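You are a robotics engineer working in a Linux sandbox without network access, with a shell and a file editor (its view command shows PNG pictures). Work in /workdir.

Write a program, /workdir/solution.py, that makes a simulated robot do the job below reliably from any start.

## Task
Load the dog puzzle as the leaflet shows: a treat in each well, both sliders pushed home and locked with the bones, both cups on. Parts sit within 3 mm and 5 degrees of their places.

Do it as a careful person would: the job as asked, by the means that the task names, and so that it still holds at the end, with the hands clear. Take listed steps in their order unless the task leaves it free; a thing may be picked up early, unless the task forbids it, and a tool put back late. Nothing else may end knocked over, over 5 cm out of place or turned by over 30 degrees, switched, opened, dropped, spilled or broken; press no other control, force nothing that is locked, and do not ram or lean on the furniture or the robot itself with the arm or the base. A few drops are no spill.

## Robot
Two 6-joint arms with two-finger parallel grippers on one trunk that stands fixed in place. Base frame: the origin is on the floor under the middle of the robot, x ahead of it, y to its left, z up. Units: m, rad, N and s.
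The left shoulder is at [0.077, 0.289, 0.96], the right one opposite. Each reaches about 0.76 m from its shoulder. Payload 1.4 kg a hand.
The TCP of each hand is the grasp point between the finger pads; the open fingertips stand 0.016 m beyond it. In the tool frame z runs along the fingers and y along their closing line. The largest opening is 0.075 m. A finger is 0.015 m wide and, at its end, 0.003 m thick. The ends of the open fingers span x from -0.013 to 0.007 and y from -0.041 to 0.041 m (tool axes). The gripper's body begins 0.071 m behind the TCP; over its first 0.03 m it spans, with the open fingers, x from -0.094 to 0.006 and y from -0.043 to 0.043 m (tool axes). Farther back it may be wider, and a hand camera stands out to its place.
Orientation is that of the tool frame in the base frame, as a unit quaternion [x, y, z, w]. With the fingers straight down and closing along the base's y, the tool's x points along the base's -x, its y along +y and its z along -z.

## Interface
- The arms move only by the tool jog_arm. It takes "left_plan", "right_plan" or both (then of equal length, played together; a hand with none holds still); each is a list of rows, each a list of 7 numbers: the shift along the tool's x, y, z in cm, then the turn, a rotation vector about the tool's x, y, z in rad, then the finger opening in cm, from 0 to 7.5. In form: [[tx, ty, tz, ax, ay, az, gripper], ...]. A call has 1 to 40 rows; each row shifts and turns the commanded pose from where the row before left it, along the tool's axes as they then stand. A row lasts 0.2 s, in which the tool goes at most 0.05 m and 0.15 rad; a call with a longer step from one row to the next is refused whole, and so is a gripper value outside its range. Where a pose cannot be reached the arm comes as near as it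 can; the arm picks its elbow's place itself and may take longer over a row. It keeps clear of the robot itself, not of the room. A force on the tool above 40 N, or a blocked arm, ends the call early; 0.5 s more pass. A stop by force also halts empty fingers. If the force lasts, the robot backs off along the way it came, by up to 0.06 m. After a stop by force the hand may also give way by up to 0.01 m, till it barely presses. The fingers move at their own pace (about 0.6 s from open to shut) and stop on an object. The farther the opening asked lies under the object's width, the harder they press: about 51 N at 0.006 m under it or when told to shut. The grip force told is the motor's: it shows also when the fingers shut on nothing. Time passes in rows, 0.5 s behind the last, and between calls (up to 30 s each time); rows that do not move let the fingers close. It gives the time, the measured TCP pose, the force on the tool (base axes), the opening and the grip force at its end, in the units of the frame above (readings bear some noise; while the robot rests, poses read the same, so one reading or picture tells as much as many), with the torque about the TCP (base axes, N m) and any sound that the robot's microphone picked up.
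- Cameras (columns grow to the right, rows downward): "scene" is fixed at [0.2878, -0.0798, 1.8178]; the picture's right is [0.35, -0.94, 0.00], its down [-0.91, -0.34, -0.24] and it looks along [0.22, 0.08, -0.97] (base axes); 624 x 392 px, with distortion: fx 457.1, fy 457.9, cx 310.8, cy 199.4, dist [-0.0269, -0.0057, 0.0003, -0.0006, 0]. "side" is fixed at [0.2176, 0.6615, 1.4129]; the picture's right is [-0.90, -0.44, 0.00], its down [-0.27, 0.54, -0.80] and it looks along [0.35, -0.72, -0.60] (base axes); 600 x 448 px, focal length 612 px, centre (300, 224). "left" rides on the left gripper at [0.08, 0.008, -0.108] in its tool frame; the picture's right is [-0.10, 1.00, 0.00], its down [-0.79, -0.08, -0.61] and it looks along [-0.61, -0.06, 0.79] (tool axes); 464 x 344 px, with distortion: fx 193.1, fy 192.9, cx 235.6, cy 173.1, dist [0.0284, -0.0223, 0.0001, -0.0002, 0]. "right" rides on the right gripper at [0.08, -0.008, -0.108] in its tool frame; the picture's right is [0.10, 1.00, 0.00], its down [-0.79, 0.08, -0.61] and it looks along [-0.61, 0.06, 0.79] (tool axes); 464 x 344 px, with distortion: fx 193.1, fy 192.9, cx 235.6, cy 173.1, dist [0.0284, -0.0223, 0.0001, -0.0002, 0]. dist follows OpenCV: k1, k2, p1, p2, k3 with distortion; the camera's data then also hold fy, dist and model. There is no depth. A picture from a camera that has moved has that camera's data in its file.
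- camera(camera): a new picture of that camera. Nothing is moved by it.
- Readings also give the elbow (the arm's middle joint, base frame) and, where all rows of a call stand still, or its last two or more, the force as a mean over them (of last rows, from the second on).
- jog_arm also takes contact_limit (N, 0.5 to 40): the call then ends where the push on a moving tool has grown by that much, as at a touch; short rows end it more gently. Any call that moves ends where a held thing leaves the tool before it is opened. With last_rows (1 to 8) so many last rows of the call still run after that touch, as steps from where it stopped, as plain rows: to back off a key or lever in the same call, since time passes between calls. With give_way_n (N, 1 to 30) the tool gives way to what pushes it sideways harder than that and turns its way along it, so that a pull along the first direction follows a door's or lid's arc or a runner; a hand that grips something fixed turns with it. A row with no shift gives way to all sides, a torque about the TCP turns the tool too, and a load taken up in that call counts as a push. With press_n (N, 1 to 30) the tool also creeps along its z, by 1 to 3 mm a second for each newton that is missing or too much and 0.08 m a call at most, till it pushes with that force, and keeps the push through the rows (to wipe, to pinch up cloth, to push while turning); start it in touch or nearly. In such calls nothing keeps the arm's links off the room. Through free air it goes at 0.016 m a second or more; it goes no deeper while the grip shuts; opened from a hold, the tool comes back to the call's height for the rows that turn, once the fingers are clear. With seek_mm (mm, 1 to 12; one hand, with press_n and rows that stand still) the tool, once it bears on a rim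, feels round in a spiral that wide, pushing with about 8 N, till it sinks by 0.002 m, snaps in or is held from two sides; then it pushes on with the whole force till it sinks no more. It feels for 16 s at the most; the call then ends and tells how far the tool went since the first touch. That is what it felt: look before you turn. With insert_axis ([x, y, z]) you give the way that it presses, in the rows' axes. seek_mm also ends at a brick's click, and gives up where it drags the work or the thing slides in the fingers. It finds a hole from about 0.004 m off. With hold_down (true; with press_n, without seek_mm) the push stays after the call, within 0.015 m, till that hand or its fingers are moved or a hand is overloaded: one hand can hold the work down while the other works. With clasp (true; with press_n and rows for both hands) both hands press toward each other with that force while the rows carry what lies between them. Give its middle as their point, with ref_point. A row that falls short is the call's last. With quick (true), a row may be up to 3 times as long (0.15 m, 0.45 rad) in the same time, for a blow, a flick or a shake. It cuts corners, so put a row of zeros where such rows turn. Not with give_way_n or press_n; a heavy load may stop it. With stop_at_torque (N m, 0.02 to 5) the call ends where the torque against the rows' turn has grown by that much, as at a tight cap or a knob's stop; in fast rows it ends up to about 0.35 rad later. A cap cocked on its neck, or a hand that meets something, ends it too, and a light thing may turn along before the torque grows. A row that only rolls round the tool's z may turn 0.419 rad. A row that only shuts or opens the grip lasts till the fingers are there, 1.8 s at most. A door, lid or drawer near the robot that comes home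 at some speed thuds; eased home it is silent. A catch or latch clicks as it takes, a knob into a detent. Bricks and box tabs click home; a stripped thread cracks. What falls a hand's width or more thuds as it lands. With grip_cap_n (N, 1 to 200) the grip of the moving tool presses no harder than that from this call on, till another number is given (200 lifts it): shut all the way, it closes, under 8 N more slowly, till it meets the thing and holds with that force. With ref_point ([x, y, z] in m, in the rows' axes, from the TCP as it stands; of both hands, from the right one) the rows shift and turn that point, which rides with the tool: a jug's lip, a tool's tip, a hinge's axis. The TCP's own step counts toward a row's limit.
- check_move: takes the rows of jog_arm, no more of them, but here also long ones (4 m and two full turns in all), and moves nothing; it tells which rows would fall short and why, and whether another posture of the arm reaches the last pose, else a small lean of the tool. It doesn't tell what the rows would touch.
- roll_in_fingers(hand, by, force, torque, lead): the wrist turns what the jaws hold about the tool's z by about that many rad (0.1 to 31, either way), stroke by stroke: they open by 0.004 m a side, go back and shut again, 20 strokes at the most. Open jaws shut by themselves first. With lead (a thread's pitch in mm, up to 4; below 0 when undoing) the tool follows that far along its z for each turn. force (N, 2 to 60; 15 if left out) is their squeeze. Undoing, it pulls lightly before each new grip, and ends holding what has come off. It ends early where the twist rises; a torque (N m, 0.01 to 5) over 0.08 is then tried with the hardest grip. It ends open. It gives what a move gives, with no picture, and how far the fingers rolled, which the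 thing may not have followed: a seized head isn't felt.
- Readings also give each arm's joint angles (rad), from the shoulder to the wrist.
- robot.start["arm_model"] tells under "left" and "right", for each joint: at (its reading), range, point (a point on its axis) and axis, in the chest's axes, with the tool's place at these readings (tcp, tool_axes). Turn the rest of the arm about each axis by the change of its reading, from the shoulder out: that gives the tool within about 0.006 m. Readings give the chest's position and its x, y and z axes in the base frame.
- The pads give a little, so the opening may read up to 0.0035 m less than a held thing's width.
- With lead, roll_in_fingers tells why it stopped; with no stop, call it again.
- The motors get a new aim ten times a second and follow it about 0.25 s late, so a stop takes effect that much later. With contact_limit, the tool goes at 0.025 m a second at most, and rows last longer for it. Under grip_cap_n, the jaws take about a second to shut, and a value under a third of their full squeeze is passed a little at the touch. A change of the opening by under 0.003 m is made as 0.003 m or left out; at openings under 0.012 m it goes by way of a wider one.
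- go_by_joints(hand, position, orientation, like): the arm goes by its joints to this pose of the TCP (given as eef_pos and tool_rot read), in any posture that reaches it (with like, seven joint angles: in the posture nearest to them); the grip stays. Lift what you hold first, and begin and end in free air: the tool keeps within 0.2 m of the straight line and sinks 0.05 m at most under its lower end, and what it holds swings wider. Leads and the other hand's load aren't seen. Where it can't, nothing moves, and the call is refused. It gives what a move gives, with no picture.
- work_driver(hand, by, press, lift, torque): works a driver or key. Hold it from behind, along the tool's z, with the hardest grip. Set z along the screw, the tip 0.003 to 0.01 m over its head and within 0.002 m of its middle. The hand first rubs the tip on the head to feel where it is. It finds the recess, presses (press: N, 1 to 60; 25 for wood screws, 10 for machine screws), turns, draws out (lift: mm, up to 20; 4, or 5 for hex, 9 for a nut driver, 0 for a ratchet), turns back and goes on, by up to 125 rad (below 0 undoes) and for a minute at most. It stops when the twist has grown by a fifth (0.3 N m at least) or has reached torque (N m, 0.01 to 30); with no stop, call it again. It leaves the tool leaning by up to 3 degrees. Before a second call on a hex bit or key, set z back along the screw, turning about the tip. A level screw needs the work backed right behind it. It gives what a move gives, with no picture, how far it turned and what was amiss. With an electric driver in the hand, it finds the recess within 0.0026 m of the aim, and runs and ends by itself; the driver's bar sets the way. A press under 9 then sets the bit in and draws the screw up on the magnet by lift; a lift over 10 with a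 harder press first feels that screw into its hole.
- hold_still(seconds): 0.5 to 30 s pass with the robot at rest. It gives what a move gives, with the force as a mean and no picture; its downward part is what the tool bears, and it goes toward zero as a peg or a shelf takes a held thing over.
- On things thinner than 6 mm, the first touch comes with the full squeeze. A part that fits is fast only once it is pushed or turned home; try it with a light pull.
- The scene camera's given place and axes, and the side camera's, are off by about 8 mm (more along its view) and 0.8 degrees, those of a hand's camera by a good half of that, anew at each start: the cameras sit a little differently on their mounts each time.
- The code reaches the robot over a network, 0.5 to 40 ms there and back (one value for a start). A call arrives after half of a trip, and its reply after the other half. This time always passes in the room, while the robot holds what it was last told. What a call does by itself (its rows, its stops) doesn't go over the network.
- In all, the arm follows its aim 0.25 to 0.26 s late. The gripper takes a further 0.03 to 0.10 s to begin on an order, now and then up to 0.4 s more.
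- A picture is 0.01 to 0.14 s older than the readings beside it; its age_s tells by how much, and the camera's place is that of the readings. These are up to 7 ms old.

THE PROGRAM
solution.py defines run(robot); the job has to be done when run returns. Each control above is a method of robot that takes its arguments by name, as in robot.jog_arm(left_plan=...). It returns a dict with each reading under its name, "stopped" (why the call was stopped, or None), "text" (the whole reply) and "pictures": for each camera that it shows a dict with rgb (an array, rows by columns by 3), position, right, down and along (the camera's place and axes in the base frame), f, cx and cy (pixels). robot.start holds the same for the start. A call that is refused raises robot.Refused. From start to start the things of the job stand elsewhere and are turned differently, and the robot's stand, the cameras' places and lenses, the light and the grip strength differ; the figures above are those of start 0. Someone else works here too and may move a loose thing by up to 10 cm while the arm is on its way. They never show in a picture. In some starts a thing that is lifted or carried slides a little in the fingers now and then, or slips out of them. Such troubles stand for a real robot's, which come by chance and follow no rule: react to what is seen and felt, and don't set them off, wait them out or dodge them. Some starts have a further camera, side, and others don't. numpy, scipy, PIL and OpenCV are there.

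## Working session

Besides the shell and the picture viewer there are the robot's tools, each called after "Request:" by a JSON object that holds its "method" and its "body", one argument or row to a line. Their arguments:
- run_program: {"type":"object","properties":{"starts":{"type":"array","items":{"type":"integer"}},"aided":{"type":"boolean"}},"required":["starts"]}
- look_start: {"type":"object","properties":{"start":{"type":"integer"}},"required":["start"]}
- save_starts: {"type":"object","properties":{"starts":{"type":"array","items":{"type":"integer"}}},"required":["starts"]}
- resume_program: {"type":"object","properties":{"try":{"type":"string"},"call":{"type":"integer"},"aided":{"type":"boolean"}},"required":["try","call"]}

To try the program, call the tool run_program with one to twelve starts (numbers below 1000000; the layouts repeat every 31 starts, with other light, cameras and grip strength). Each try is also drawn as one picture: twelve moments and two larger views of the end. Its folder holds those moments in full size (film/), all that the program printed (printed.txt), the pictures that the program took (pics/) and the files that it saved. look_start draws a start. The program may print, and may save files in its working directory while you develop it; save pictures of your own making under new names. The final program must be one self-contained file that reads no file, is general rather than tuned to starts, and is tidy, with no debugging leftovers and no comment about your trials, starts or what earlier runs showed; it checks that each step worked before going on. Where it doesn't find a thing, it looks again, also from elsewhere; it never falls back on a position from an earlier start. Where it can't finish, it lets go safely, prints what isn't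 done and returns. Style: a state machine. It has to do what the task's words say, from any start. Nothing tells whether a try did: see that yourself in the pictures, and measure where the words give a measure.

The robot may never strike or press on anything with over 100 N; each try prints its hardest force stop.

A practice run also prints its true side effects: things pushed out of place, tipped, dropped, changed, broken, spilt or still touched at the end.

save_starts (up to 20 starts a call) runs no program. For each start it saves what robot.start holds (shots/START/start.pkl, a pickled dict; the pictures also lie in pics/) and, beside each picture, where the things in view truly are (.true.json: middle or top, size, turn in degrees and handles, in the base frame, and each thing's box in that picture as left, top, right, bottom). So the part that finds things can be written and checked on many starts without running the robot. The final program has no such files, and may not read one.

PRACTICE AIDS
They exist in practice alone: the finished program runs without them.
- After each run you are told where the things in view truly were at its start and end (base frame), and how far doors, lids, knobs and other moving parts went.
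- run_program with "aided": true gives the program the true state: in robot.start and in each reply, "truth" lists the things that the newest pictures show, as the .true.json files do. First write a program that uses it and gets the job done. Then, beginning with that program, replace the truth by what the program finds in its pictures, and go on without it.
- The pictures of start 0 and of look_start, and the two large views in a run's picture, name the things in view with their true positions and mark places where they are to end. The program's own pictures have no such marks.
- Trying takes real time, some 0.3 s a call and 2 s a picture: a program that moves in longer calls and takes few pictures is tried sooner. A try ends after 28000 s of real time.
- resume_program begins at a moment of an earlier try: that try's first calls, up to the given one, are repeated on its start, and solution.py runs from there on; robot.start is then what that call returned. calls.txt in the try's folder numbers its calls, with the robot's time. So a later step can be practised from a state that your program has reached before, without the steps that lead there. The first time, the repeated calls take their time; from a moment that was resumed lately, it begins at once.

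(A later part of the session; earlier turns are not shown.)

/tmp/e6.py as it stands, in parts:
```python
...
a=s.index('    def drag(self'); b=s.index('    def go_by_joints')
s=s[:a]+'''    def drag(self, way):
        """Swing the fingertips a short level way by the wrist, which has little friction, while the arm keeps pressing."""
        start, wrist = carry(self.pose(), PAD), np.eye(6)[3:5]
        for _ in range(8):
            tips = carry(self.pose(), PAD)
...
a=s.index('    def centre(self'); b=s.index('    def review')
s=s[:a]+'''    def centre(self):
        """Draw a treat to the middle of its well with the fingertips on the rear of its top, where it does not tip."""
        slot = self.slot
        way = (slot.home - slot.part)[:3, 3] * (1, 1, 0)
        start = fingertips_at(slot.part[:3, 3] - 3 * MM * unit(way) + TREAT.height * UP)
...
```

```bash
cd /workdir; cat dev/devtail.py; cat build.sh; cat dev/h4.py; cat dev/lib.py; cat dev/h6.py
```

```text
# ======== DEV ONLY
import pickle as _pk, time as _time, traceback as _tb, builtins as _bi, io as _io
np.set_printoptions(linewidth=200, suppress=True, precision=1)
_LOG = dict(calls=[], fits=[], states=[], text=[])
_ECHO = False
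def print(*a):
    s = ' '.join(str(x) for x in a); _LOG['text'].append(s)
    if _ECHO: _bi.print(s)
class _Rec:
    def __init__(s, r): s.r = r; s.start = r.start; s.Refused = r.Refused; s.npic = 0; s.clock = 0
    def __getattr__(s, name):
        f = getattr(s.r, name)
        def g(**k):
            o = f(**k); d = dict(o); d.pop('text', None) if 'press_n' not in k and not o.get('stopped') else None
            s.clock = o.get('clock', s.clock)
            if d.get('pictures'):
                s.npic += 1
                d['pictures'] = {n: {**p, 'rgb': cv2.imencode('.webp', np.asarray(p['rgb']), [cv2.IMWRITE_WEBP_QUALITY, 101])[1] if _KEEP else None} for n, p in d['pictures'].items()}
            _LOG['calls'].append((name, k, d))
            if o.get('stopped'): print('  !! stopped', o['stopped'])
            return o
        return g
_KEEP = False
def _snap(job):
    r = job.robot; job.robot = None
    for a in job.arms: a.robot = None; a.reply = {k: v for k, v in a.reply.items() if k not in ('pictures', 'truth', 'text')}
    f = _io.BytesIO(); P = _pk.Pickler(f); G = {id(globals()[n]): n for n in ('TREAT','SLIDER','BONE','CUP','Job','Arm','Belief','World','Thing','Slot','Plan')}
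    try: return _flatten(job, {})
    finally:
        job.robot = r; job.troubles = (Trouble, r.Refused)
        for a in job.arms: a.robot = r
def _flatten(o, memo):
    if isinstance(o, Kind): return ('K', FALLEN.index(o) if o in FALLEN else o.name)
    if isinstance(o, (Job, Arm, Belief, World, Thing, Slot, Plan, Lag)):
        if id(o) in memo: return ('R', id(o))
        memo[id(o)] = 1
        return ('O', type(o).__name__, id(o), {k: _flatten(v, memo) for k, v in vars(o).items() if k != 'troubles'})
    if isinstance(o, list): return ('L', [_flatten(v, memo) for v in o])
    if isinstance(o, Counter): return ('C', {k.name: v for k, v in o.items()}, 'C')
    if isinstance(o, np.ndarray): return ('V', o.astype(np.float16) if o.size > 10000 else o.astype(np.float32) if o.size > 5000 else o.copy())
    return ('V', o)
def _restore(t, memo):
    if t[0] == 'K': return FALLEN[t[1]] if isinstance(t[1], int) else next(k for k in KINDS if k.name == t[1])
    if t[0] == 'R': return memo[t[1]]
    if t[0] == 'C': return Counter({State[k]: v for k, v in t[1].items()})
    if t[0] == 'L': return [_restore(v, memo) for v in t[1]]
    if t[0] == 'V': return t[1].astype(float) if isinstance(t[1], np.ndarray) and t[1].dtype.kind == 'f' else t[1]
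    o = memo[t[2]] = object.__new__(globals()[t[1]])
    for k, v in t[3].items(): setattr(o, k, _restore(v, memo))
    return o
def _wrap_state(name):
    f = getattr(Job, name)
    def g(s):
        import zlib
        _LOG['states'].append((len(_LOG['calls']), name, zlib.compress(_pk.dumps(_snap(s)), 1)))
        print(f'[{len(_LOG["states"])-1}] call {len(_LOG["calls"])} t={s.robot.clock:.0f} {name.upper()}')
        o = f(s)
        if name in ('choose', 'approach') and s.plan is not None and o in (State.APPROACH, State.GRASP):
            p = s.plan; T = p.thing.pose @ p.grasp
            print(f'    plan {p.cost:.1f} {p.arm.side} {p.thing.kind.name} {p.thing.pose[:3,3]*1000} tilt {np.degrees(np.arcsin(-T[2,0])):.0f} yaw {np.degrees(yaw_of(T))%360-180:.0f} w {p.width*1000:.0f}', 'ASIDE' if p.aside else '')
        if name == 'carry' and o is not State.CARRY: print('    to', s.slot.name if s.slot else s.target[:3, 3] * 1000)
        if name == 'survey' and o is State.CHOOSE:
            print('    board', s.belief.board()[:2, 3] * 1000, round(yaw_of(s.belief.board()) / DEG, 1), 'tray', None if s.world.tray is None else s.world.tray[:2, 3] * 1000, ' '.join(f'{t.kind.name[0]}({t.pose[0,3]*1000:.0f},{t.pose[1,3]*1000:.0f}){t.score:.2f}' for t in s.world.loose))
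        return o
    setattr(Job, name, g)
for _s in State:
    if _s is not State.DONE: _wrap_state(_s.name.lower())
def _wrap_fit(name):
    f = globals()[name]
    def g(picture, *a, **k):
        o = f(picture, *a, **k); kind = a[0].name if isinstance(a[0], Kind) else name[4:]
        _LOG['fits'].append((len(_LOG['calls']) - 1, kind, a[1] if isinstance(a[0], Kind) else a[0], o.seen.astype(np.float32), o.agree, o.share, picture.camera, o.merit))
        return o
    globals()[name] = g
for _n in ('fit_board', 'fit_part', 'fit_fingers'): _wrap_fit(_n)
_look = Job.look
def _look2(s):
    _LOG['out'] = -yaw_of(s.belief.board())
    A = s.arm; before = (A.pose() @ A.lens(), s.belief.board()); n = len(_LOG['fits']); p = _look(s)
    F = [f for f in _LOG['fits'][n:] if f[1] == 'board']; f = max(F, key=lambda f: f[4]) if F else None
    if s.board_seen:
        d = to_twist(inv(inv(before[1]) @ before[0]) @ inv(s.belief.board()) @ p.camera)
        print(f'    pic {len(_LOG["calls"])-1} board {f[4]} {f[5]:.2f} jump {norm(d[:3])/DEG:.2f}deg {norm(d[3:])/MM:.1f}mm' + (f' BOARD MOVED {apart(before[1], s.belief.board())[0]/MM:.0f}' if apart(before[1], s.belief.board())[0] > .003 else ''))
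    else: print(f'    pic {len(_LOG["calls"])-1} no board' + (f' ({f[4]} {f[5]:.2f})' if f else ''))
    return p
Job.look = _look2
_UN = np.repeat([DEG, MM], 3)
_ch = Job.check_hold
def _ch2(s, p):
    b = s.held; n = len(_LOG['fits']); _ch(s, p); F = _LOG['fits'][n:]; f = max(F, key=lambda f: f[7])
    t = f'    held {f[4]} m{f[7]:.2f} n{len(F)} {to_twist(shift(-PAD) @ s.held @ inv(b) @ shift(PAD)) / _UN}'
    if s.slot is not None and s.target is not None:
        o = to_twist(inv(s.target) @ inv(s.belief.board()) @ s.arm.pose() @ s.held) / _UN
        if norm(o[3:]) < 30: t += f' off {o}'
    print(t)
Job.check_hold = _ch2
_tr = World.track
def _tr2(s, p, t, *a, **k):
    b = t.pose; n = len(_LOG['fits']); o = _tr(s, p, t, *a, **k); F = _LOG['fits'][n:]
    if F: f = max(F, key=lambda f: f[7]); print(f'    track {t.kind.name} {b[:2,3]*1000} {"ok" if o else "NO"} {f[4]} m{f[7]:.2f} n{len(F)} {(t.pose-b)[:3,3]*1000} tilt {tilt_of(t.pose)/DEG:.1f}')
    return o
World.track = _tr2
_cf = World.confirm
def _cf2(s, p, t):
    b = t.pose; n = len(_LOG['fits']); o = _cf(s, p, t); F = _LOG['fits'][n:]
    f = max(F, key=lambda f: f[7]); print(f'    confirm {t.kind.name} {b[:2,3]*1000} {"ok" if o else "NO"} {f[4]} m{f[7]:.2f} n{len(F)} {(t.pose-b)[:3,3]*1000} tilt {tilt_of(t.pose)/DEG:.1f}')
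    return o
World.confirm = _cf2
_fs = World.find_in_slot
def _fs2(s, p, slot):
    m, part = _fs(s, p, slot); e = inv(s.belief.board() @ slot.home) @ p.camera
    print(f'    inslot {slot.name} m{m:.2f} {to_twist(inv(slot.home) @ part) / _UN} seats {slot.seats(part)} slant {np.degrees(np.arccos(unit(e[:3,3])[2])):.0f}'); return m, part
World.find_in_slot = _fs2
_grip = Arm.grip
def _grip2(s, *a, **k):
    _grip(s, *a, **k); print(f'    grip {s.opening*1000:.1f} -> {s.read("opening")*1000:.1f} F {s.read("gripper_force")}')
Arm.grip = _grip2
_follow = Arm.follow
def _follow2(s, path, *a, **k):
    goal = s.pose(joints=path[-1]); _follow(s, path, *a, **k); d = s.pose()
    print(f'    move {s.side[0]} to {goal[:3,3]*1000} err {(d-goal)[:3,3]*1000} {apart(d,goal)[1]/DEG:.2f}deg F {s.read("force")} op {s.read("opening")*1000:.1f}')
Arm.follow = _follow2
def _verdict(r):
    T = r.camera(camera='scene').get('truth')
    if not T: return
    b = next(t for t in T if 'board' in t['name']); B = flat(*b['centre'][:2], .774, b['yaw'] * DEG); out = []; bad = 0
    seen = {}
    for n, k, o in _LOG['calls']:
        TT = o.get('truth') or []; bb = next((t for t in TT if 'board' in t['name']), None)
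        for t in TT:
            if bb and 'treat' in t['name']:
                loc = carry(inv(flat(*bb['centre'][:2], .774, bb['yaw'] * DEG)), t['centre'])
                for sl in board_slots()[:4]:
                    d = norm((loc - sl.home[:3, 3])[:2]) / MM
                    if d < 12: seen[sl.name] = f't{d:.0f}' + ('!' if d > 3 or 5 < t['tilt'] < 175 else '')
    out += list(seen.values()); bad += len(seen) < 4 or '!' in ''.join(out)
    for sl in board_slots():
        C = [(norm((carry(inv(B), t['centre']) - sl.home[:3, 3])[:2]) / MM, t) for t in T if sl.kind.name in t['name']]
        if sl.kind is TREAT or sl.kind.name in _SKIP: continue
        d, t = min(C, key=lambda c: c[0]) if C else (999, None)
        if t is None: out.append(sl.kind.name[0] + '?'); bad += 1; continue
        dz = t['foot_top_z'][0] / MM - 774 - sl.home[2, 3] / MM; yaw = wrap(t['yaw'] * DEG - yaw_of(B), np.pi) / DEG if sl.kind.period else 0
        ok = d < 2.5 and abs(dz) < 1.6 and t['tilt'] < 3 and abs(yaw) < 4.1; bad += not ok
        out.append(f'{sl.kind.name[0]}{d:.0f}/{yaw:.0f}' + ('' if ok else f'!z{dz:.0f}t{t["tilt"]}'))
    print('END truth', 'OK' if not bad else 'BAD', ' '.join(out))
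_DROP = {}
_carry = Job.carry
def _carry2(s):
    kind = s.plan.thing.kind; todo = _DROP.get(kind.name)
    if not todo or s.visits[State.SET_DOWN] or s.plan.aside or sum(sl.done for sl in s.world.slots) in _DROP.setdefault('at', []): return _carry(s)
    angle = todo.pop(0) * DEG; _DROP['at'].append(sum(sl.done for sl in s.world.slots)); arm = s.arm; opts = []
    axis = unit(inv(s.held)[:3, 1] * (1, 1, 0))
    for spot in free_spots(s.world, CUP, 3):
        for h in np.arange(0.025, 0.13, 0.01):
            for sign in (1, -1):
                T = raised(spot, h) @ pose(about(2, YAWS)) @ pose(rot(sign * angle * axis)) @ shift(0, 0, -kind.height / 2) @ inv(s.held)
                c = stance_costs(s.world, arm, T, OPEN_HAND) + 300 * h; opts.append((c.min(), h, T[c.argmin()]))
    c, h, T = min(opts, key=lambda o: o[0]); print(f'    DROP {kind.name} cost {c:.0f} h {h:.3f}')
    if c > 100: return _carry(s)
    s.travel(s.over(T)); arm.move(T); arm.grip(WIDE_OPEN); arm.move(s.over(T, 0.01)); arm.grip(0); raise Trouble('dropped on purpose')
Job.carry = _carry2
_sf = World.scan_fallen
def _sf2(s, *a):
    b = list(s.loose); _sf(s, *a)
    for t in s.loose:
        if t not in b: print(f'    FALLEN {FALLEN.index(t.kind)} {t.pose[:3,3]*1000} yaw {yaw_of(t.pose)/DEG:.0f} m{t.merit:.2f}')
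World.scan_fallen = _sf2
_OFF = 0
_slots = board_slots
_rp = release_pose
def release_pose(slot):
    if not _OFF or slot.kind is not TREAT: return _rp(slot)
    a = (len(slot.name) * 2.1 + _LOG['start']['left_eef_pos'][0] * 1000) % 6.283
    if 'channel' in slot.name and 'left' in slot.name: a = _LOG.get('out', 0)
    return shift(_OFF * MM * np.cos(a), _OFF * MM * np.sin(a), 0) @ _rp(slot)
_RESUME = None
_SKIP = ()
def run(robot):
    t0 = _time.process_time(); r = _Rec(robot)
    _LOG['start'] = {**robot.start, 'pictures': {n: {**p, 'rgb': np.asarray(p['rgb'])[::8, ::8].copy()} for n, p in robot.start.get('pictures', {}).items()}}
    try:
        if _RESUME:
            import zlib, base64
            job = _restore(_pk.loads(zlib.decompress(base64.b64decode(_RESUME[1]))), {}); job.robot = r; job.troubles = (Trouble, r.Refused)
            for a in job.arms: a.robot = r; a.reply = r.start; a.joints = a.aim = a.joints_read(); a.aim_known = False
            job.run(State[_RESUME[0].upper()])
        else:
            job = Job(r)
            job.world.slots = [sl for sl in job.world.slots if sl.kind.name not in _SKIP]
            job.reviewed = 'cup' in _SKIP; job.run()
        for a in job.arms: print(a.side, (a.errors() * 1000).round(1).tolist(), a.lag.terms * 1000)
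    except Exception:
        print(_tb.format_exc())
    finally:
        try: _verdict(r)
        except Exception: print(_tb.format_exc())
        print(f'END cpu {_time.process_time()-t0:.0f}s clock {r.clock} calls {len(_LOG["calls"])} pics {r.npic}')
        if not _ECHO:
            open('log.txt', 'w').write('\n'.join(_LOG['text'])); _pk.dump(_LOG, open('log.pkl', 'wb'))
            _bi.print('\n'.join(t for t in _LOG['text'] if t.startswith(('END', 'Not', 'The', 'Trace')) or 'early' in t)[-500:])
#!/bin/sh
# build.sh [dev]
cd /workdir
cat src/*.py > solution.py
[ "$1" = dev ] && cat dev/devtail.py >> solution.py
python3 -m py_compile solution.py; rm -rf __pycache__; wc -l solution.py
from lib import *
import json
R=Run('031_start1023'); k=next(k for k,s in enumerate(R.L['states']) if s[1]=='choose' and sum(x.done for x in R.job(k).world.slots)==7)
fs=sorted(glob.glob('/workdir/runs/029_start1023/pics/*.png'),key=lambda f:int(os.path.basename(f).split('_')[0]))
place=np.array([.725,-.139,.75]); ims=[]
def load(f):
    d=json.load(open(f[:-3]+'json')); d['rgb']=cv2.imread(f)[...,::-1].copy(); p=Picture(d); j=R.job(k); a=j.arms['right' in f]
    a.joints=inverse(inv(a.base)@p.told@inv(a.mount)); p.camera=a.pose()@a.lens(); p.blockers=[planes_of(x)@a.lens() for x in hand_pieces(WIDE_OPEN)]; p.board=j.belief.board()
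    j.world.loose=[t for t in j.world.loose if t.kind is not BONE]
    return p,j
if __name__=='__main__':
  for f in fs[-85:]:
    if 'scene' in f: print(os.path.basename(f)); continue
    p,j=load(f); q=carry(inv(p.camera),place[None])
    if not p.shows(q)[0] or norm(q)>.33: continue
    w=j.world; m=w.matches(p,[x for x in FALLEN if x.part is BONE],place[:2],(.06,.06),1.6*MM,False,.3); out=[]
    for t in sorted(m,key=lambda t:-t.score)[:2]:
        s=t.score; w.track(p,t,0); out.append(f'F{FALLEN.index(t.kind)} s{s:.2f} m{t.merit:.2f} {(t.pose[:2,3]*1000).round()} y{yaw_of(t.pose)/DEG:.0f}')
    print(os.path.basename(f),f'd{norm(q):.2f}',out); ims.append(draw(p,[],p.project(q)[0],50,240))
  cv2.imwrite('/workdir/v/a.png',np.hstack(ims[:6])[...,::-1])
import glob,pickle,sys,os,time
for _f in sorted(glob.glob('/workdir/src/*.py')): exec(compile(open(_f).read(),_f,'exec'))
np.set_printoptions(linewidth=200,suppress=True,precision=2)
from vis import mont,pics
def shot(i): return pickle.load(open(f'/workdir/shots/{i}/start.pkl','rb'))
def draw(pic,sets,c=None,r=50,s=360):
    if c is None: c=sets[0].mean(0)
    c=np.array(c,float); k=s/(2*r)
    im=cv2.warpAffine(np.asarray(pic.data['rgb']),np.array([[k,0,s/2-k*c[0]],[0,k,s/2-k*c[1]]]),(s,s),flags=cv2.INTER_CUBIC)
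    for uv,col in zip(sets,[(255,0,255),(0,0,255),(255,255,0),(255,0,0)]):
        for u in (uv-c)*k+s/2: cv2.circle(im,tuple(np.clip(u*16,-1e5,1e5).astype(int)),14,col,-1,cv2.LINE_AA,4)
    return im
import zlib
_t=open('/workdir/dev/devtail.py').read()
exec(_t[_t.index('def _restore'):_t.index('def _wrap_state')])
def U(o,h):
    s=-1 if h=='left' else 1; u=np.array(o[h+'_joint angles'])[[0,1,3,4,5,6]]; return np.array([s*u[0],u[1],u[2],u[3],s*(u[4]-np.pi/2),s*u[5]])
class Run:
    def __init__(s,name):
        s.dir=sorted(glob.glob(f'/workdir/runs/{name}*'))[0]; s.L=pickle.load(open(s.dir+'/log.pkl','rb')); s.calls=s.L['calls']; s.fits=s.L['fits']
        idx=[i for i,c in enumerate(s.calls) if c[0]=='camera']
        files=[f for f in sorted(glob.glob(s.dir+'/pics/*.png'),key=lambda f:int(os.path.basename(f).split('_')[0])) if not os.path.basename(f).startswith('000')]
        s.files=dict(zip(idx,files[-len(idx):])); s.idx=idx
    def cam(s,i): return s.calls[i][1]['camera']
    def data(s,i):
        p=dict(s.calls[i][2]['pictures'][s.cam(i)]); p['rgb']=cv2.imread(s.files[i])[...,::-1].copy(); return p
    def job(s,k): return _restore(pickle.loads(zlib.decompress(s.L['states'][k][2])),{})
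    def job_after(s,i): return s.job(next((k for k,x in enumerate(s.L['states']) if x[0]>i),len(s.L['states'])-1))
    def reply(s,i): return next(c[2] for c in s.calls[i::-1] if c[0]!='camera')
    def pic(s,i):
        p=Picture(s.data(i)); j=s.job_after(i); c=s.cam(i)
        if c in('left','right'):
            a=j.arms[c=='right']; a.joints=U(s.reply(i),c); p.camera=a.pose()@a.lens(); p.lens=a.lens()
            F=[f for f in s.fits if f[0]==i and f[1]!='fingers' and f[1]!='board']
            if F: p.camera=F[-1][6]
            p.blockers=[planes_of(x)@a.lens() for x in hand_pieces(s.reply(i)[c+'_opening'])]
        elif j.scene_camera is not None and c=='scene': p.camera=j.scene_camera
        return p
    def show(s,i,kinds=None,c=None,r=None,size=464,last=False):
        p=s.pic(i); K={k.name:k for k in KINDS}; sets=[]
        F=[f for f in s.fits if f[0]==i and f[1] in K and (kinds is None or f[1] in kinds)]
        if last: F=F[-1:]
        for f in F:
            k=K[f[1]]; pts=np.vstack([k.rims[::2,:3],silhouette(p,f[3],k.pieces)[0][::3]]); sets.append((p.project(carry(f[3],pts)),f))
        if r: im=draw(p,[np.vstack([x for x,f in sets])] if sets else [],c if c is not None else sets[-1][0].mean(0) if sets else (235,190),r,size)
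        else:
            im=p.data['rgb'].copy()
            for uv,f in sets:
                for u in uv: cv2.circle(im,tuple(np.clip(u*16,-1e5,1e5).astype(int)),8,(255,0,255),-1,cv2.LINE_AA,4)
                cv2.putText(im,f'{f[1][0]}{f[5]:.2f}',tuple(np.clip(uv.max(0),0,999).astype(int)),0,.35,(255,255,0))
        cv2.putText(im,f'{i}'+(f' {sets[-1][1][4]} {sets[-1][1][5]:.2f}' if r and sets else ''),(3,14),0,.5,(255,255,255),1,cv2.LINE_AA); return im
    def motions(s):
        out=[]; aim={}; base={h:shift(.06,y,.96) for h,y in(('left',.3),('right',-.3))}; q={}
        rd=U
        for i,(n,k,o) in enumerate(s.calls):
            if n=='go_by_joints':
                h=k['hand']; aim[h]=pose(Rotation.from_quat(k['orientation']).as_matrix(),k['position']); q[h]=rd(o,h)
            if n=='jog_arm':
                h='left' if 'left_plan' in k else 'right'
                if h not in aim: continue
                A=[inverse(inv(base[h])@aim[h])]
                for r in k[h+'_plan']: aim[h]=aim[h]@from_twist(np.r_[r[3:6],np.array(r[:3])/100]); A.append(inverse(inv(base[h])@aim[h]))
                out.append((i,h,np.array(A),q[h],rd(o,h),o)); q[h]=rd(o,h)
                if o['stopped'] or 'press_n' in k: del aim[h]
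        return out
def setpic(d):
    p=Picture({**d['data'],'rgb':cv2.imread(d['file'])[...,::-1].copy()}); p.camera=d['camera']; p.blockers=d['blockers']; return p
KN={k.name:k for k in KINDS}
def tpose(t): return flat(*t['centre'][:2],t['foot_top_z'][0],t['yaw']*DEG)
from lib import *
import base64
exec(_t[_t.index('def _flatten'):_t.index('def _restore')]) if '_t' in dir() else None
t=open('/workdir/dev/devtail.py').read(); exec(t[t.index('def _flatten'):t.index('def _restore')])
R=Run('031_start1023'); k=next(k for k,s in enumerate(R.L['states']) if s[1]=='choose' and sum(x.done for x in R.job(k).world.slots)==7)
j=R.job(k); w=j.world; i=[i for i in R.idx if R.cam(i)=='scene'][1]; p=R.pic(i); p.camera=j.scene_camera
w.map_table(p); print('clutter at cup',map_value(w.clutter,np.array((.711,-.21))),'grinder',map_value(w.clutter,np.array((.84,-.39))))
w.loose=[]; w.take_stock(p); print([(t.kind.name,round(t.score,2)) for t in w.loose])
w.loose=[Thing(CUP,flat(.711,-.212,TABLE_Z),.57),Thing(CUP,flat(.612,-.076,TABLE_Z+.004),.8)]; j.arm=j.arms[1]; j.clues=[Thing(BONE,flat(.67,-.138,.78))]; j.plan=None; j.visits.clear()
for s in w.slots[6:8]: s.done='left' in s.name; s.part=s.home if s.done else None
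for place in [(.67,-.138),(.67,-.26),(.54,-.13),(.41,0)]:
    a,T=viewpoint(w,j.arms,j.arm,np.r_[place,TABLE_Z],.14,0,()); c=T@a.lens(); r=unit(np.r_[place,TABLE_Z]-c[:3,3]); print(place,a.side,(c[:3,3]*1000).round(),'off',round(np.degrees(np.arccos(r@c[:3,2]))),'elev',round(np.degrees(np.arcsin(-r[2]))))
open('/tmp/resume.txt','w').write("\n_RESUME = ('search', %r)\n"%base64.b64encode(zlib.compress(pickle.dumps(_flatten(j,{})))).decode())
```

```bash
cd /workdir; python3 - <<'E'
import cv2,numpy as np
fs=['511_left','514_left','516_left','519_left']
ims=[cv2.imread(f'runs/035_start1038/pics/{f}.png') for f in fs]
cv2.imwrite('v/a.png',np.vstack([np.hstack(ims[:2]),np.hstack(ims[2:])]))
E
cat src/70_plan.py
```

```text
# ---------------------------------------------------------------- choosing arm, grasp and way

YAWS = np.arange(36) * 10 * DEG
TILTS = np.array([-7, 0, 7, 14, 21, 28, 35, 42, 48, 54]) * DEG
LEAN = 6.5 * DEG                # how far a part is tipped on its way in
RELAY_COST = 3.0
BLOCKED_COST = 14.0
BEAM_X, BEAM_Z = 0.178, 0.885   # the robot's own stand lies behind and below these
OPEN_HAND, SHUT_HAND = hand_points(WIDE_OPEN), hand_points(0)


def closing_points(width, loose):
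    """Points of the hand as it comes down on a part, and of the fingertips on their way to it."""
    tips = [points[points[:, 2] > 5 * MM] for points in (hand_points(width), hand_points(width + loose / 2))]
    return np.vstack([hand_points(width + loose), *tips])


class Hold:
    """The ways to take a kind of part: the tool in the part's frame, for every yaw and forward tilt."""

    def __init__(self, kind, tips, width, force, release, tilts=TILTS):
        self.force = force
        self.loose = (11 if kind is TREAT else 16) * MM     # how much wider than the part the fingers come down
        self.release = release * MM     # how much the fingers open to let go
        self.spare = 4 * MM * (tips * MM > TRAY_RIM)    # low fingers that stay wider have the tray's wall too
        matrices = about(2, YAWS)[:, None] @ about(1, -tilts) @ DOWNWARD
        heights = (tips + 5.9 * np.cos(tilts) + 6.7 * np.abs(np.sin(tilts))) * MM
        self.grasps = pose(matrices, heights[:, None] * UP - matrices @ PAD)
        self.widths = np.full(len(YAWS), width * MM)
        self.costs = np.zeros((len(YAWS), 1))
        self.turns = np.where(wrap(YAWS + 0.01, kind.period or YAWS[1]) ** 2 < 0.001, 0, np.inf)
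        askew = np.abs(wrap(YAWS, np.pi))
        steps = np.round(askew / YAWS[1]).astype(int)
        if kind is BONE:
            # A finger would wedge in its waist, so it is taken end to end, or across the nearer end.
            across = askew < 45 * DEG
            self.grasps[across, :, 0, 3] -= 16.5 * MM * np.sign(np.cos(YAWS[across, None]))
            self.widths = (32 * np.sin(askew) * ~across + 11 * np.cos(askew) + 13) * MM
            self.costs = np.array([2, 2.5, 4, *[np.inf] * 3, 3, 1.5, 1.2, 0])[steps, None]
        if kind in FALLEN:
            # It is set up by its handle; lengthwise it can only be fetched.
            across = askew < 45 * DEG
            self.grasps[across, :, 0, 3] += kind.handle[0]
            self.grasps[across, :, 2, 3] += np.maximum(kind.handle[2] - heights, 0)
            self.widths = np.where(across, width * MM, np.ptp(kind.corners[:, 0])) + 4 * MM * (steps % 9 > 0)
            self.costs = np.array([0, 2, *[np.inf] * 6, 6, 4])[steps, None]
        if kind is BONE_ON_SIDE:
            # From the side of its peg it cannot be set up, so it is fetched by the peg, which is nearer.
            self.grasps[across[:, None] & (matrices[..., 0, 2] > 0.5), 0, 3] -= 24 * MM
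        self.leaving = np.stack([hand_points(width + self.release) for width in self.widths])[:, None]
        self.taking = np.stack([closing_points(width, self.loose) for width in self.widths])[:, None]


HOLDS = {TREAT: Hold(TREAT, 2.5, 23, 6, 6), SLIDER: Hold(SLIDER, 13.5, 16.8, 35, 9),
         BONE: Hold(BONE, 32.0, 45, 35, 5), CUP: Hold(CUP, 34.0, 18.4, 35, 9)}
HOLDS.update({kind: Hold(kind, 2.5, kind.width, 6 if kind.part is TREAT else 20, 12, np.arange(-42, 55, 6) * DEG)
              for kind in FALLEN})


@dataclass
class Plan:
    cost: float
    arm: Arm
    thing: Thing
    grasp: np.ndarray
    width: float
    aside: bool = False         # whether the part is only taken out of the way


@dataclass
class Berth:
    """Somewhere to put a part down: a slot, or a free spot on the way to one."""
    frame: np.ndarray
    costs: np.ndarray           # for each turn of the part
    slot: Slot = None
    tipped: np.ndarray = None   # how a fallen part is turned up before it is let go

    def frames(self):
        """Where the part is let go, for each turn."""
        return self.frame @ pose(about(2, YAWS)) @ (np.eye(4) if self.tipped is None else self.tipped)


def slant_of(tools):
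    return np.arccos(np.clip(-tools[..., 2, 2], -1, 1))


def intrusion(points):
    """How far forward some points would have to go to be clear of the robot's stand."""
    return (np.maximum(BEAM_X - points[..., 0], 0) * ramp(-points[..., 2], -BEAM_Z - 0.01, -BEAM_Z + 0.01)).max(-1)


def stance_costs(world, arm, tools, points, skip=None):
    """How awkward each pose of the tool is: stretched, tilted or near other things."""
    lifted = tools.copy()
    lifted[..., 2, 3] = np.maximum(tools[..., 2, 3], world.ceiling() + 0.04)
    joints, high = arm.joints_for(tools), arm.joints_for(lifted)
    fine = (joint_room(joints) > 0.12) & (joint_room(high) > 0.06)
    joints, tools, points = joints[fine], tools[fine], np.broadcast_to(points, fine.shape + points.shape[-2:])[fine]
    stretch = ramp(-joints[:, 2], -1.15, -0.5) ** 2 + ramp(-high[fine][:, 2], -STRAIGHT, -STRAIGHT + 0.3)
    placed = points @ tools[:, :3, :3].transpose(0, 2, 1) + tools[:, None, :3, 3]
    low, gap = placed[..., 2] < world.ceiling() - 4 * MM, np.ones(placed.shape[:-1])
    gap[low] = world.clearance(placed[low], skip)
    gap = gap.min(-1)
    heap = map_value(world.clutter, placed)
    inside = ((TABLE_Z + heap + 0.02 - placed[..., 2]) * (heap > 0)).max(-1)
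    grazing = (TABLE_Z + 14 * MM - placed[..., 2]) * (points[..., 2] < -0.05)
    costs = np.full(fine.shape, np.inf)
    costs[fine] = ((slant_of(tools) / (28 * DEG)) ** 2 + 3 * stretch
                   + 0.25 * joints[:, 5] ** 2 + 8 * ramp(arm.mirror * joints[:, 0], 0.9, 1.4)
                   + 2 * ramp(-gap, -10 * MM, -2 * MM) ** 2 + 3000 * intrusion(placed)
                   + 3000 * np.maximum(2 * MM - gap, 0) + 150 * inside + 500 * grazing.max(-1))
    return costs


def berth_costs(world, arm, berth, tools, points):
    """A part is set into a slot the less surely, the more the tool is tilted."""
    return stance_costs(world, arm, tools, points) + (berth.slot is not None) * (slant_of(tools) / (27 * DEG)) ** 4


def grasp_costs(world, arm, hold, berth):
    """What it costs to bring a part to a berth, for each grasp."""
    if berth.tipped is not None:
        costs, square = np.full(hold.grasps.shape[:2], np.inf), hold.costs[:, 0] == 0
        tools = berth.frames()[:, None, None] @ hold.grasps[square]
        costs[square] = (stance_costs(world, arm, tools, hold.leaving[square]) + berth.costs[:, None, None]).min(0)
        return costs
    costs = berth_costs(world, arm, berth, berth.frame @ hold.grasps, hold.leaving)
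    return np.min([np.roll(costs, -turn, 0) + cost for turn, cost in enumerate(berth.costs)], 0)


def release_pose(slot):
    """Where the part is when the fingers let go of it, in the board's frame."""
    height = {TREAT: slot.rim + 1 * MM, BONE: slot.rim - 9 * MM}.get(slot.kind, slot.entry[2, 3])
    return raised(slot.entry, height - slot.entry[2, 3])


def slot_berths(world, slots):
    return [Berth(world.belief.board() @ release_pose(slot), HOLDS[slot.kind].turns, slot) for slot in slots]


def free_spots(world, kind, count=5):
    """Free places on the table or the tray, near the robot's middle."""
    xs, ys = np.meshgrid(np.arange(0.28, 0.57, 0.02), np.arange(-0.32, 0.33, 0.02))
    places = np.c_[xs.ravel(), ys.ravel(), np.full(xs.size, TABLE_Z)]
    room = np.min([world.from_board(places) - 0.01, np.abs(world.from_tray(places) + 0.004), map_value(world.bare, places)]
                  + [norm(places - thing.pose[:3, 3], axis=1) - thing.kind.radius for thing in world.loose], 0) - kind.radius
    rating = np.minimum(room, 0.035) - 0.12 * norm(places[:, :2] - (0.36, 0), axis=1) + 20 * np.minimum(room - 0.02, 0)
    spots = []
    for _ in range(count):
        spots.append(world.standing(kind, shift(places[rating.argmax()])))
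        rating[norm(places - places[rating.argmax()], axis=1) < 0.07] = -np.inf
    return spots


def righting_berths(world, kind):
    """Free spots, on which a fallen part is let go so far turned up that it settles on its foot."""
    berths = []
    for rank, angle in enumerate(kind.ways_up):
        tipped = pose(about(1, -angle))
        corners = carry(tipped, kind.corners)
        height = max(-corners[:, 2].min(), 11.5 * MM - carry(tipped, kind.handle)[2])
        tipped = shift(-corners[:, 0].mean(), 0, height) @ tipped
        berths += [Berth(spot, np.full(len(YAWS), 2.0 * rank), tipped=tipped) for spot in free_spots(world, kind, 3)]
    return berths


def spot_berths(world, arms, kind, onward, relay_cost):
    """Free spots, with what it costs to take the part from there to one of the onward berths."""
    hold, berths = HOLDS[kind], []
    rest = {arm: np.min([grasp_costs(world, arm, hold, berth) for berth in onward], 0) if onward else 0 for arm in arms}
    for spot in free_spots(world, kind):
        there = {arm: stance_costs(world, arm, spot @ hold.grasps, hold.taking) for arm in arms}
        costs = [min((np.roll(there[arm], -turn, 0) + hold.costs + rest[arm]).min() for arm in arms)
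                 for turn in range(len(YAWS))]
        berths.append(Berth(spot, relay_cost + np.minimum(costs, 100)))
    return berths


def best_plan(world, arms, things, berths, inertia=1.0):
    """The best arm, part and grasp by which to get a part to one of the berths."""
    hold, plans = HOLDS[things[0].kind], []
    for arm in arms:
        rest = hold.costs + np.min([grasp_costs(world, arm, hold, berth) for berth in berths], 0)
        for thing in things:
            tools = thing.pose @ hold.grasps

            def unlike(other):
                return np.minimum(norm(tools[..., :3, :3] - other[:3, :3], axis=(-2, -1)), 0.5) / 0.5

            costs = (rest + stance_costs(world, arm, tools, hold.taking, thing) + 8 * max(0.7 - thing.score, 0)
                     + inertia * (0.3 * unlike(arm.pose()) + 10 * min(gap_between(thing.pose, arm.pose()), 0.06))
                     + sum(4 - 2.5 * unlike(snag) for snag in world.snags if gap_between(snag, thing.pose) < 0.025))
            yaw, tilt = np.unravel_index(costs.argmin(), costs.shape)
            plans.append(Plan(costs.min(), arm, thing, hold.grasps[yaw, tilt], hold.widths[yaw]))
    return min(plans, key=lambda plan: plan.cost)


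def make_way(world, arms, plan, berths):
    """Where a neighbour blocks the planned grasp, a plan to set that neighbour aside."""
    best = plan
    for other in [thing for thing in world.loose if 0 < gap_between(thing.pose, plan.thing.pose) < 0.18]:
        world.loose.remove(other)
        cost_without = best_plan(world, arms, [plan.thing], berths).cost
        world.loose.append(other)
        if cost_without < plan.cost - 4:
            aside = best_plan(world, arms, [other], spot_berths(world, arms, other.kind, [], 0))
            aside.cost, aside.aside = aside.cost + cost_without, True
            best = min(best, aside, key=lambda plan: plan.cost)
    return best


def way_in(slot, target, direction, lean):
    """Poses of a part that dips its leading edge into its place, slides up to the wall and is laid level."""
    edge = target[:3, 3] + (slot.kind.pieces[0] @ target[:3, :3].T @ direction).max() * direction
    floor, play = target[2, 3], np.sign(lean) * MM
    steps = [(lean, -3 * play, slot.rim + 5 * MM), (lean, -3 * play, slot.rim - 3 * MM),
             (lean, 3.2 * play, slot.rim - 3.5 * MM), (0, 3.2 * play, slot.rim - 5.5 * MM), (0, play, floor - 2.5 * MM)]
    return [pose(rot(angle * np.cross(UP, direction)), edge + ahead * direction + (height - floor) * UP) @ shift(-edge) @ target
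            for angle, ahead, height in steps]


def fingertips_at(place):
    """Poses of the shut hand, tilted to all sides, whose lowest edge lies at a place."""
    rolls = about(2, np.array([0, 90, -90]) * DEG)
    matrices = about(2, YAWS)[:, None, None] @ about(1, -TILTS)[:, None] @ rolls @ DOWNWARD
    points = SHUT_HAND @ np.swapaxes(matrices, -1, -2)
    lowest = points[..., 2:] < points[..., 2:].min(-2, keepdims=True) + 0.2 * MM
    return pose(matrices, place - (points * lowest).sum(-2) / lowest.sum(-2))


def viewpoint(world, arms, near_arm, place, distance, slant, earlier):
    """An arm and a pose from which its camera looks down on a place at some slant, away from earlier viewpoints."""
    matrices = (about(2, YAWS)[:, None] @ about(1, -TILTS) @ DOWNWARD)[:, :, None]
    sights = np.array([[0.04, 0, distance], [0.015, 0, distance]])
    tools = pose(matrices.repeat(2, 2), place - (matrices @ sights[..., None])[..., 0])
    tools[..., 2, 3] += np.maximum(world.ceiling() + 0.004 - (tools[..., 2, :3] @ OPEN_HAND.T).min(-1) - tools[..., 2, 3], 0)
    costs = []
    for arm in arms:
        cameras = tools @ arm.lens()
        rays = unit(cameras[..., :3, 3] - place)
        off_axis = np.arccos(np.clip(-(rays * cameras[..., :3, 2]).sum(-1), -1, 1))
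        turn = norm(tools[..., :3, :3] - arm.pose()[:3, :3], axis=(-2, -1))
        costs.append(stance_costs(world, arm, tools, OPEN_HAND) + ((np.arccos(rays[..., 2]) - slant) / (18 * DEG)) ** 2
                     + (0.6 * turn if arm is near_arm else 3) + 12 * ramp(off_axis, 33 * DEG, 42 * DEG)
                     + sum(6 * ramp(-norm(rays - unit(eye - place), axis=-1), -0.35, -0.1) for eye in earlier))
    index, *which = np.unravel_index(np.argmin(costs), np.shape(costs))
    return (arms[index], tools[tuple(which)]) if np.min(costs) < 30 else None


def hoisted(arm, frame, points, height):
    """A pose with the lowest of some points of the tool at a height, tilted outward as far as the elbow needs."""
    outward = arm.bearing(frame[:3, 3])
    tilts = about(2, outward) @ about(1, -np.arange(25) * DEG) @ about(2, -outward)
    frames = pose(tilts @ frame[:3, :3], frame[:3, 3])
    frames[:, 2, 3] = height - (frames[:, 2, :3] @ points.T).min(-1)
    return frames[np.minimum(arm.joints_for(frames)[:, 2], STRAIGHT).argmax()]


def high_road(arm, goal, points, ceiling):
    """Joints for a way to the goal on which the given points of the tool stay above the ceiling and off the stand."""
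    def above(frame):
        frame = hoisted(arm, frame, points, max(ceiling, carry(frame, points)[:, 2].min()))
        return shift(intrusion(carry(frame, points)), 0, 0) @ frame

    def outward_of(frame):
        return (frame - arm.base)[:3, 3] * (1, 1, 0)

    start = arm.pose()
    ends = [above(start), above(goal)]
    if gap_between(start, goal) > 0.1:
        radius = np.clip(min(norm(outward_of(end)) for end in ends), 0.36, 0.52)
        drawn_in = [shift(-unit(outward_of(end)) * max(0, norm(outward_of(end)) - radius)) @ end for end in ends]
        ends[1:1] = [frame for frame in drawn_in if arm.reaches(frame)]
    path = arm.line(start, ends[0])
    corners = arm.joints_for(np.array(ends))
    for first, last in zip(corners, corners[1:]):
        for joints in np.linspace(first, last, int(np.abs(last - first).max() / 0.07) + 2)[1:]:
            path.append(arm.joints_for(above(arm.pose(joints=joints))))
    return path + arm.line(ends[-1], goal)
```

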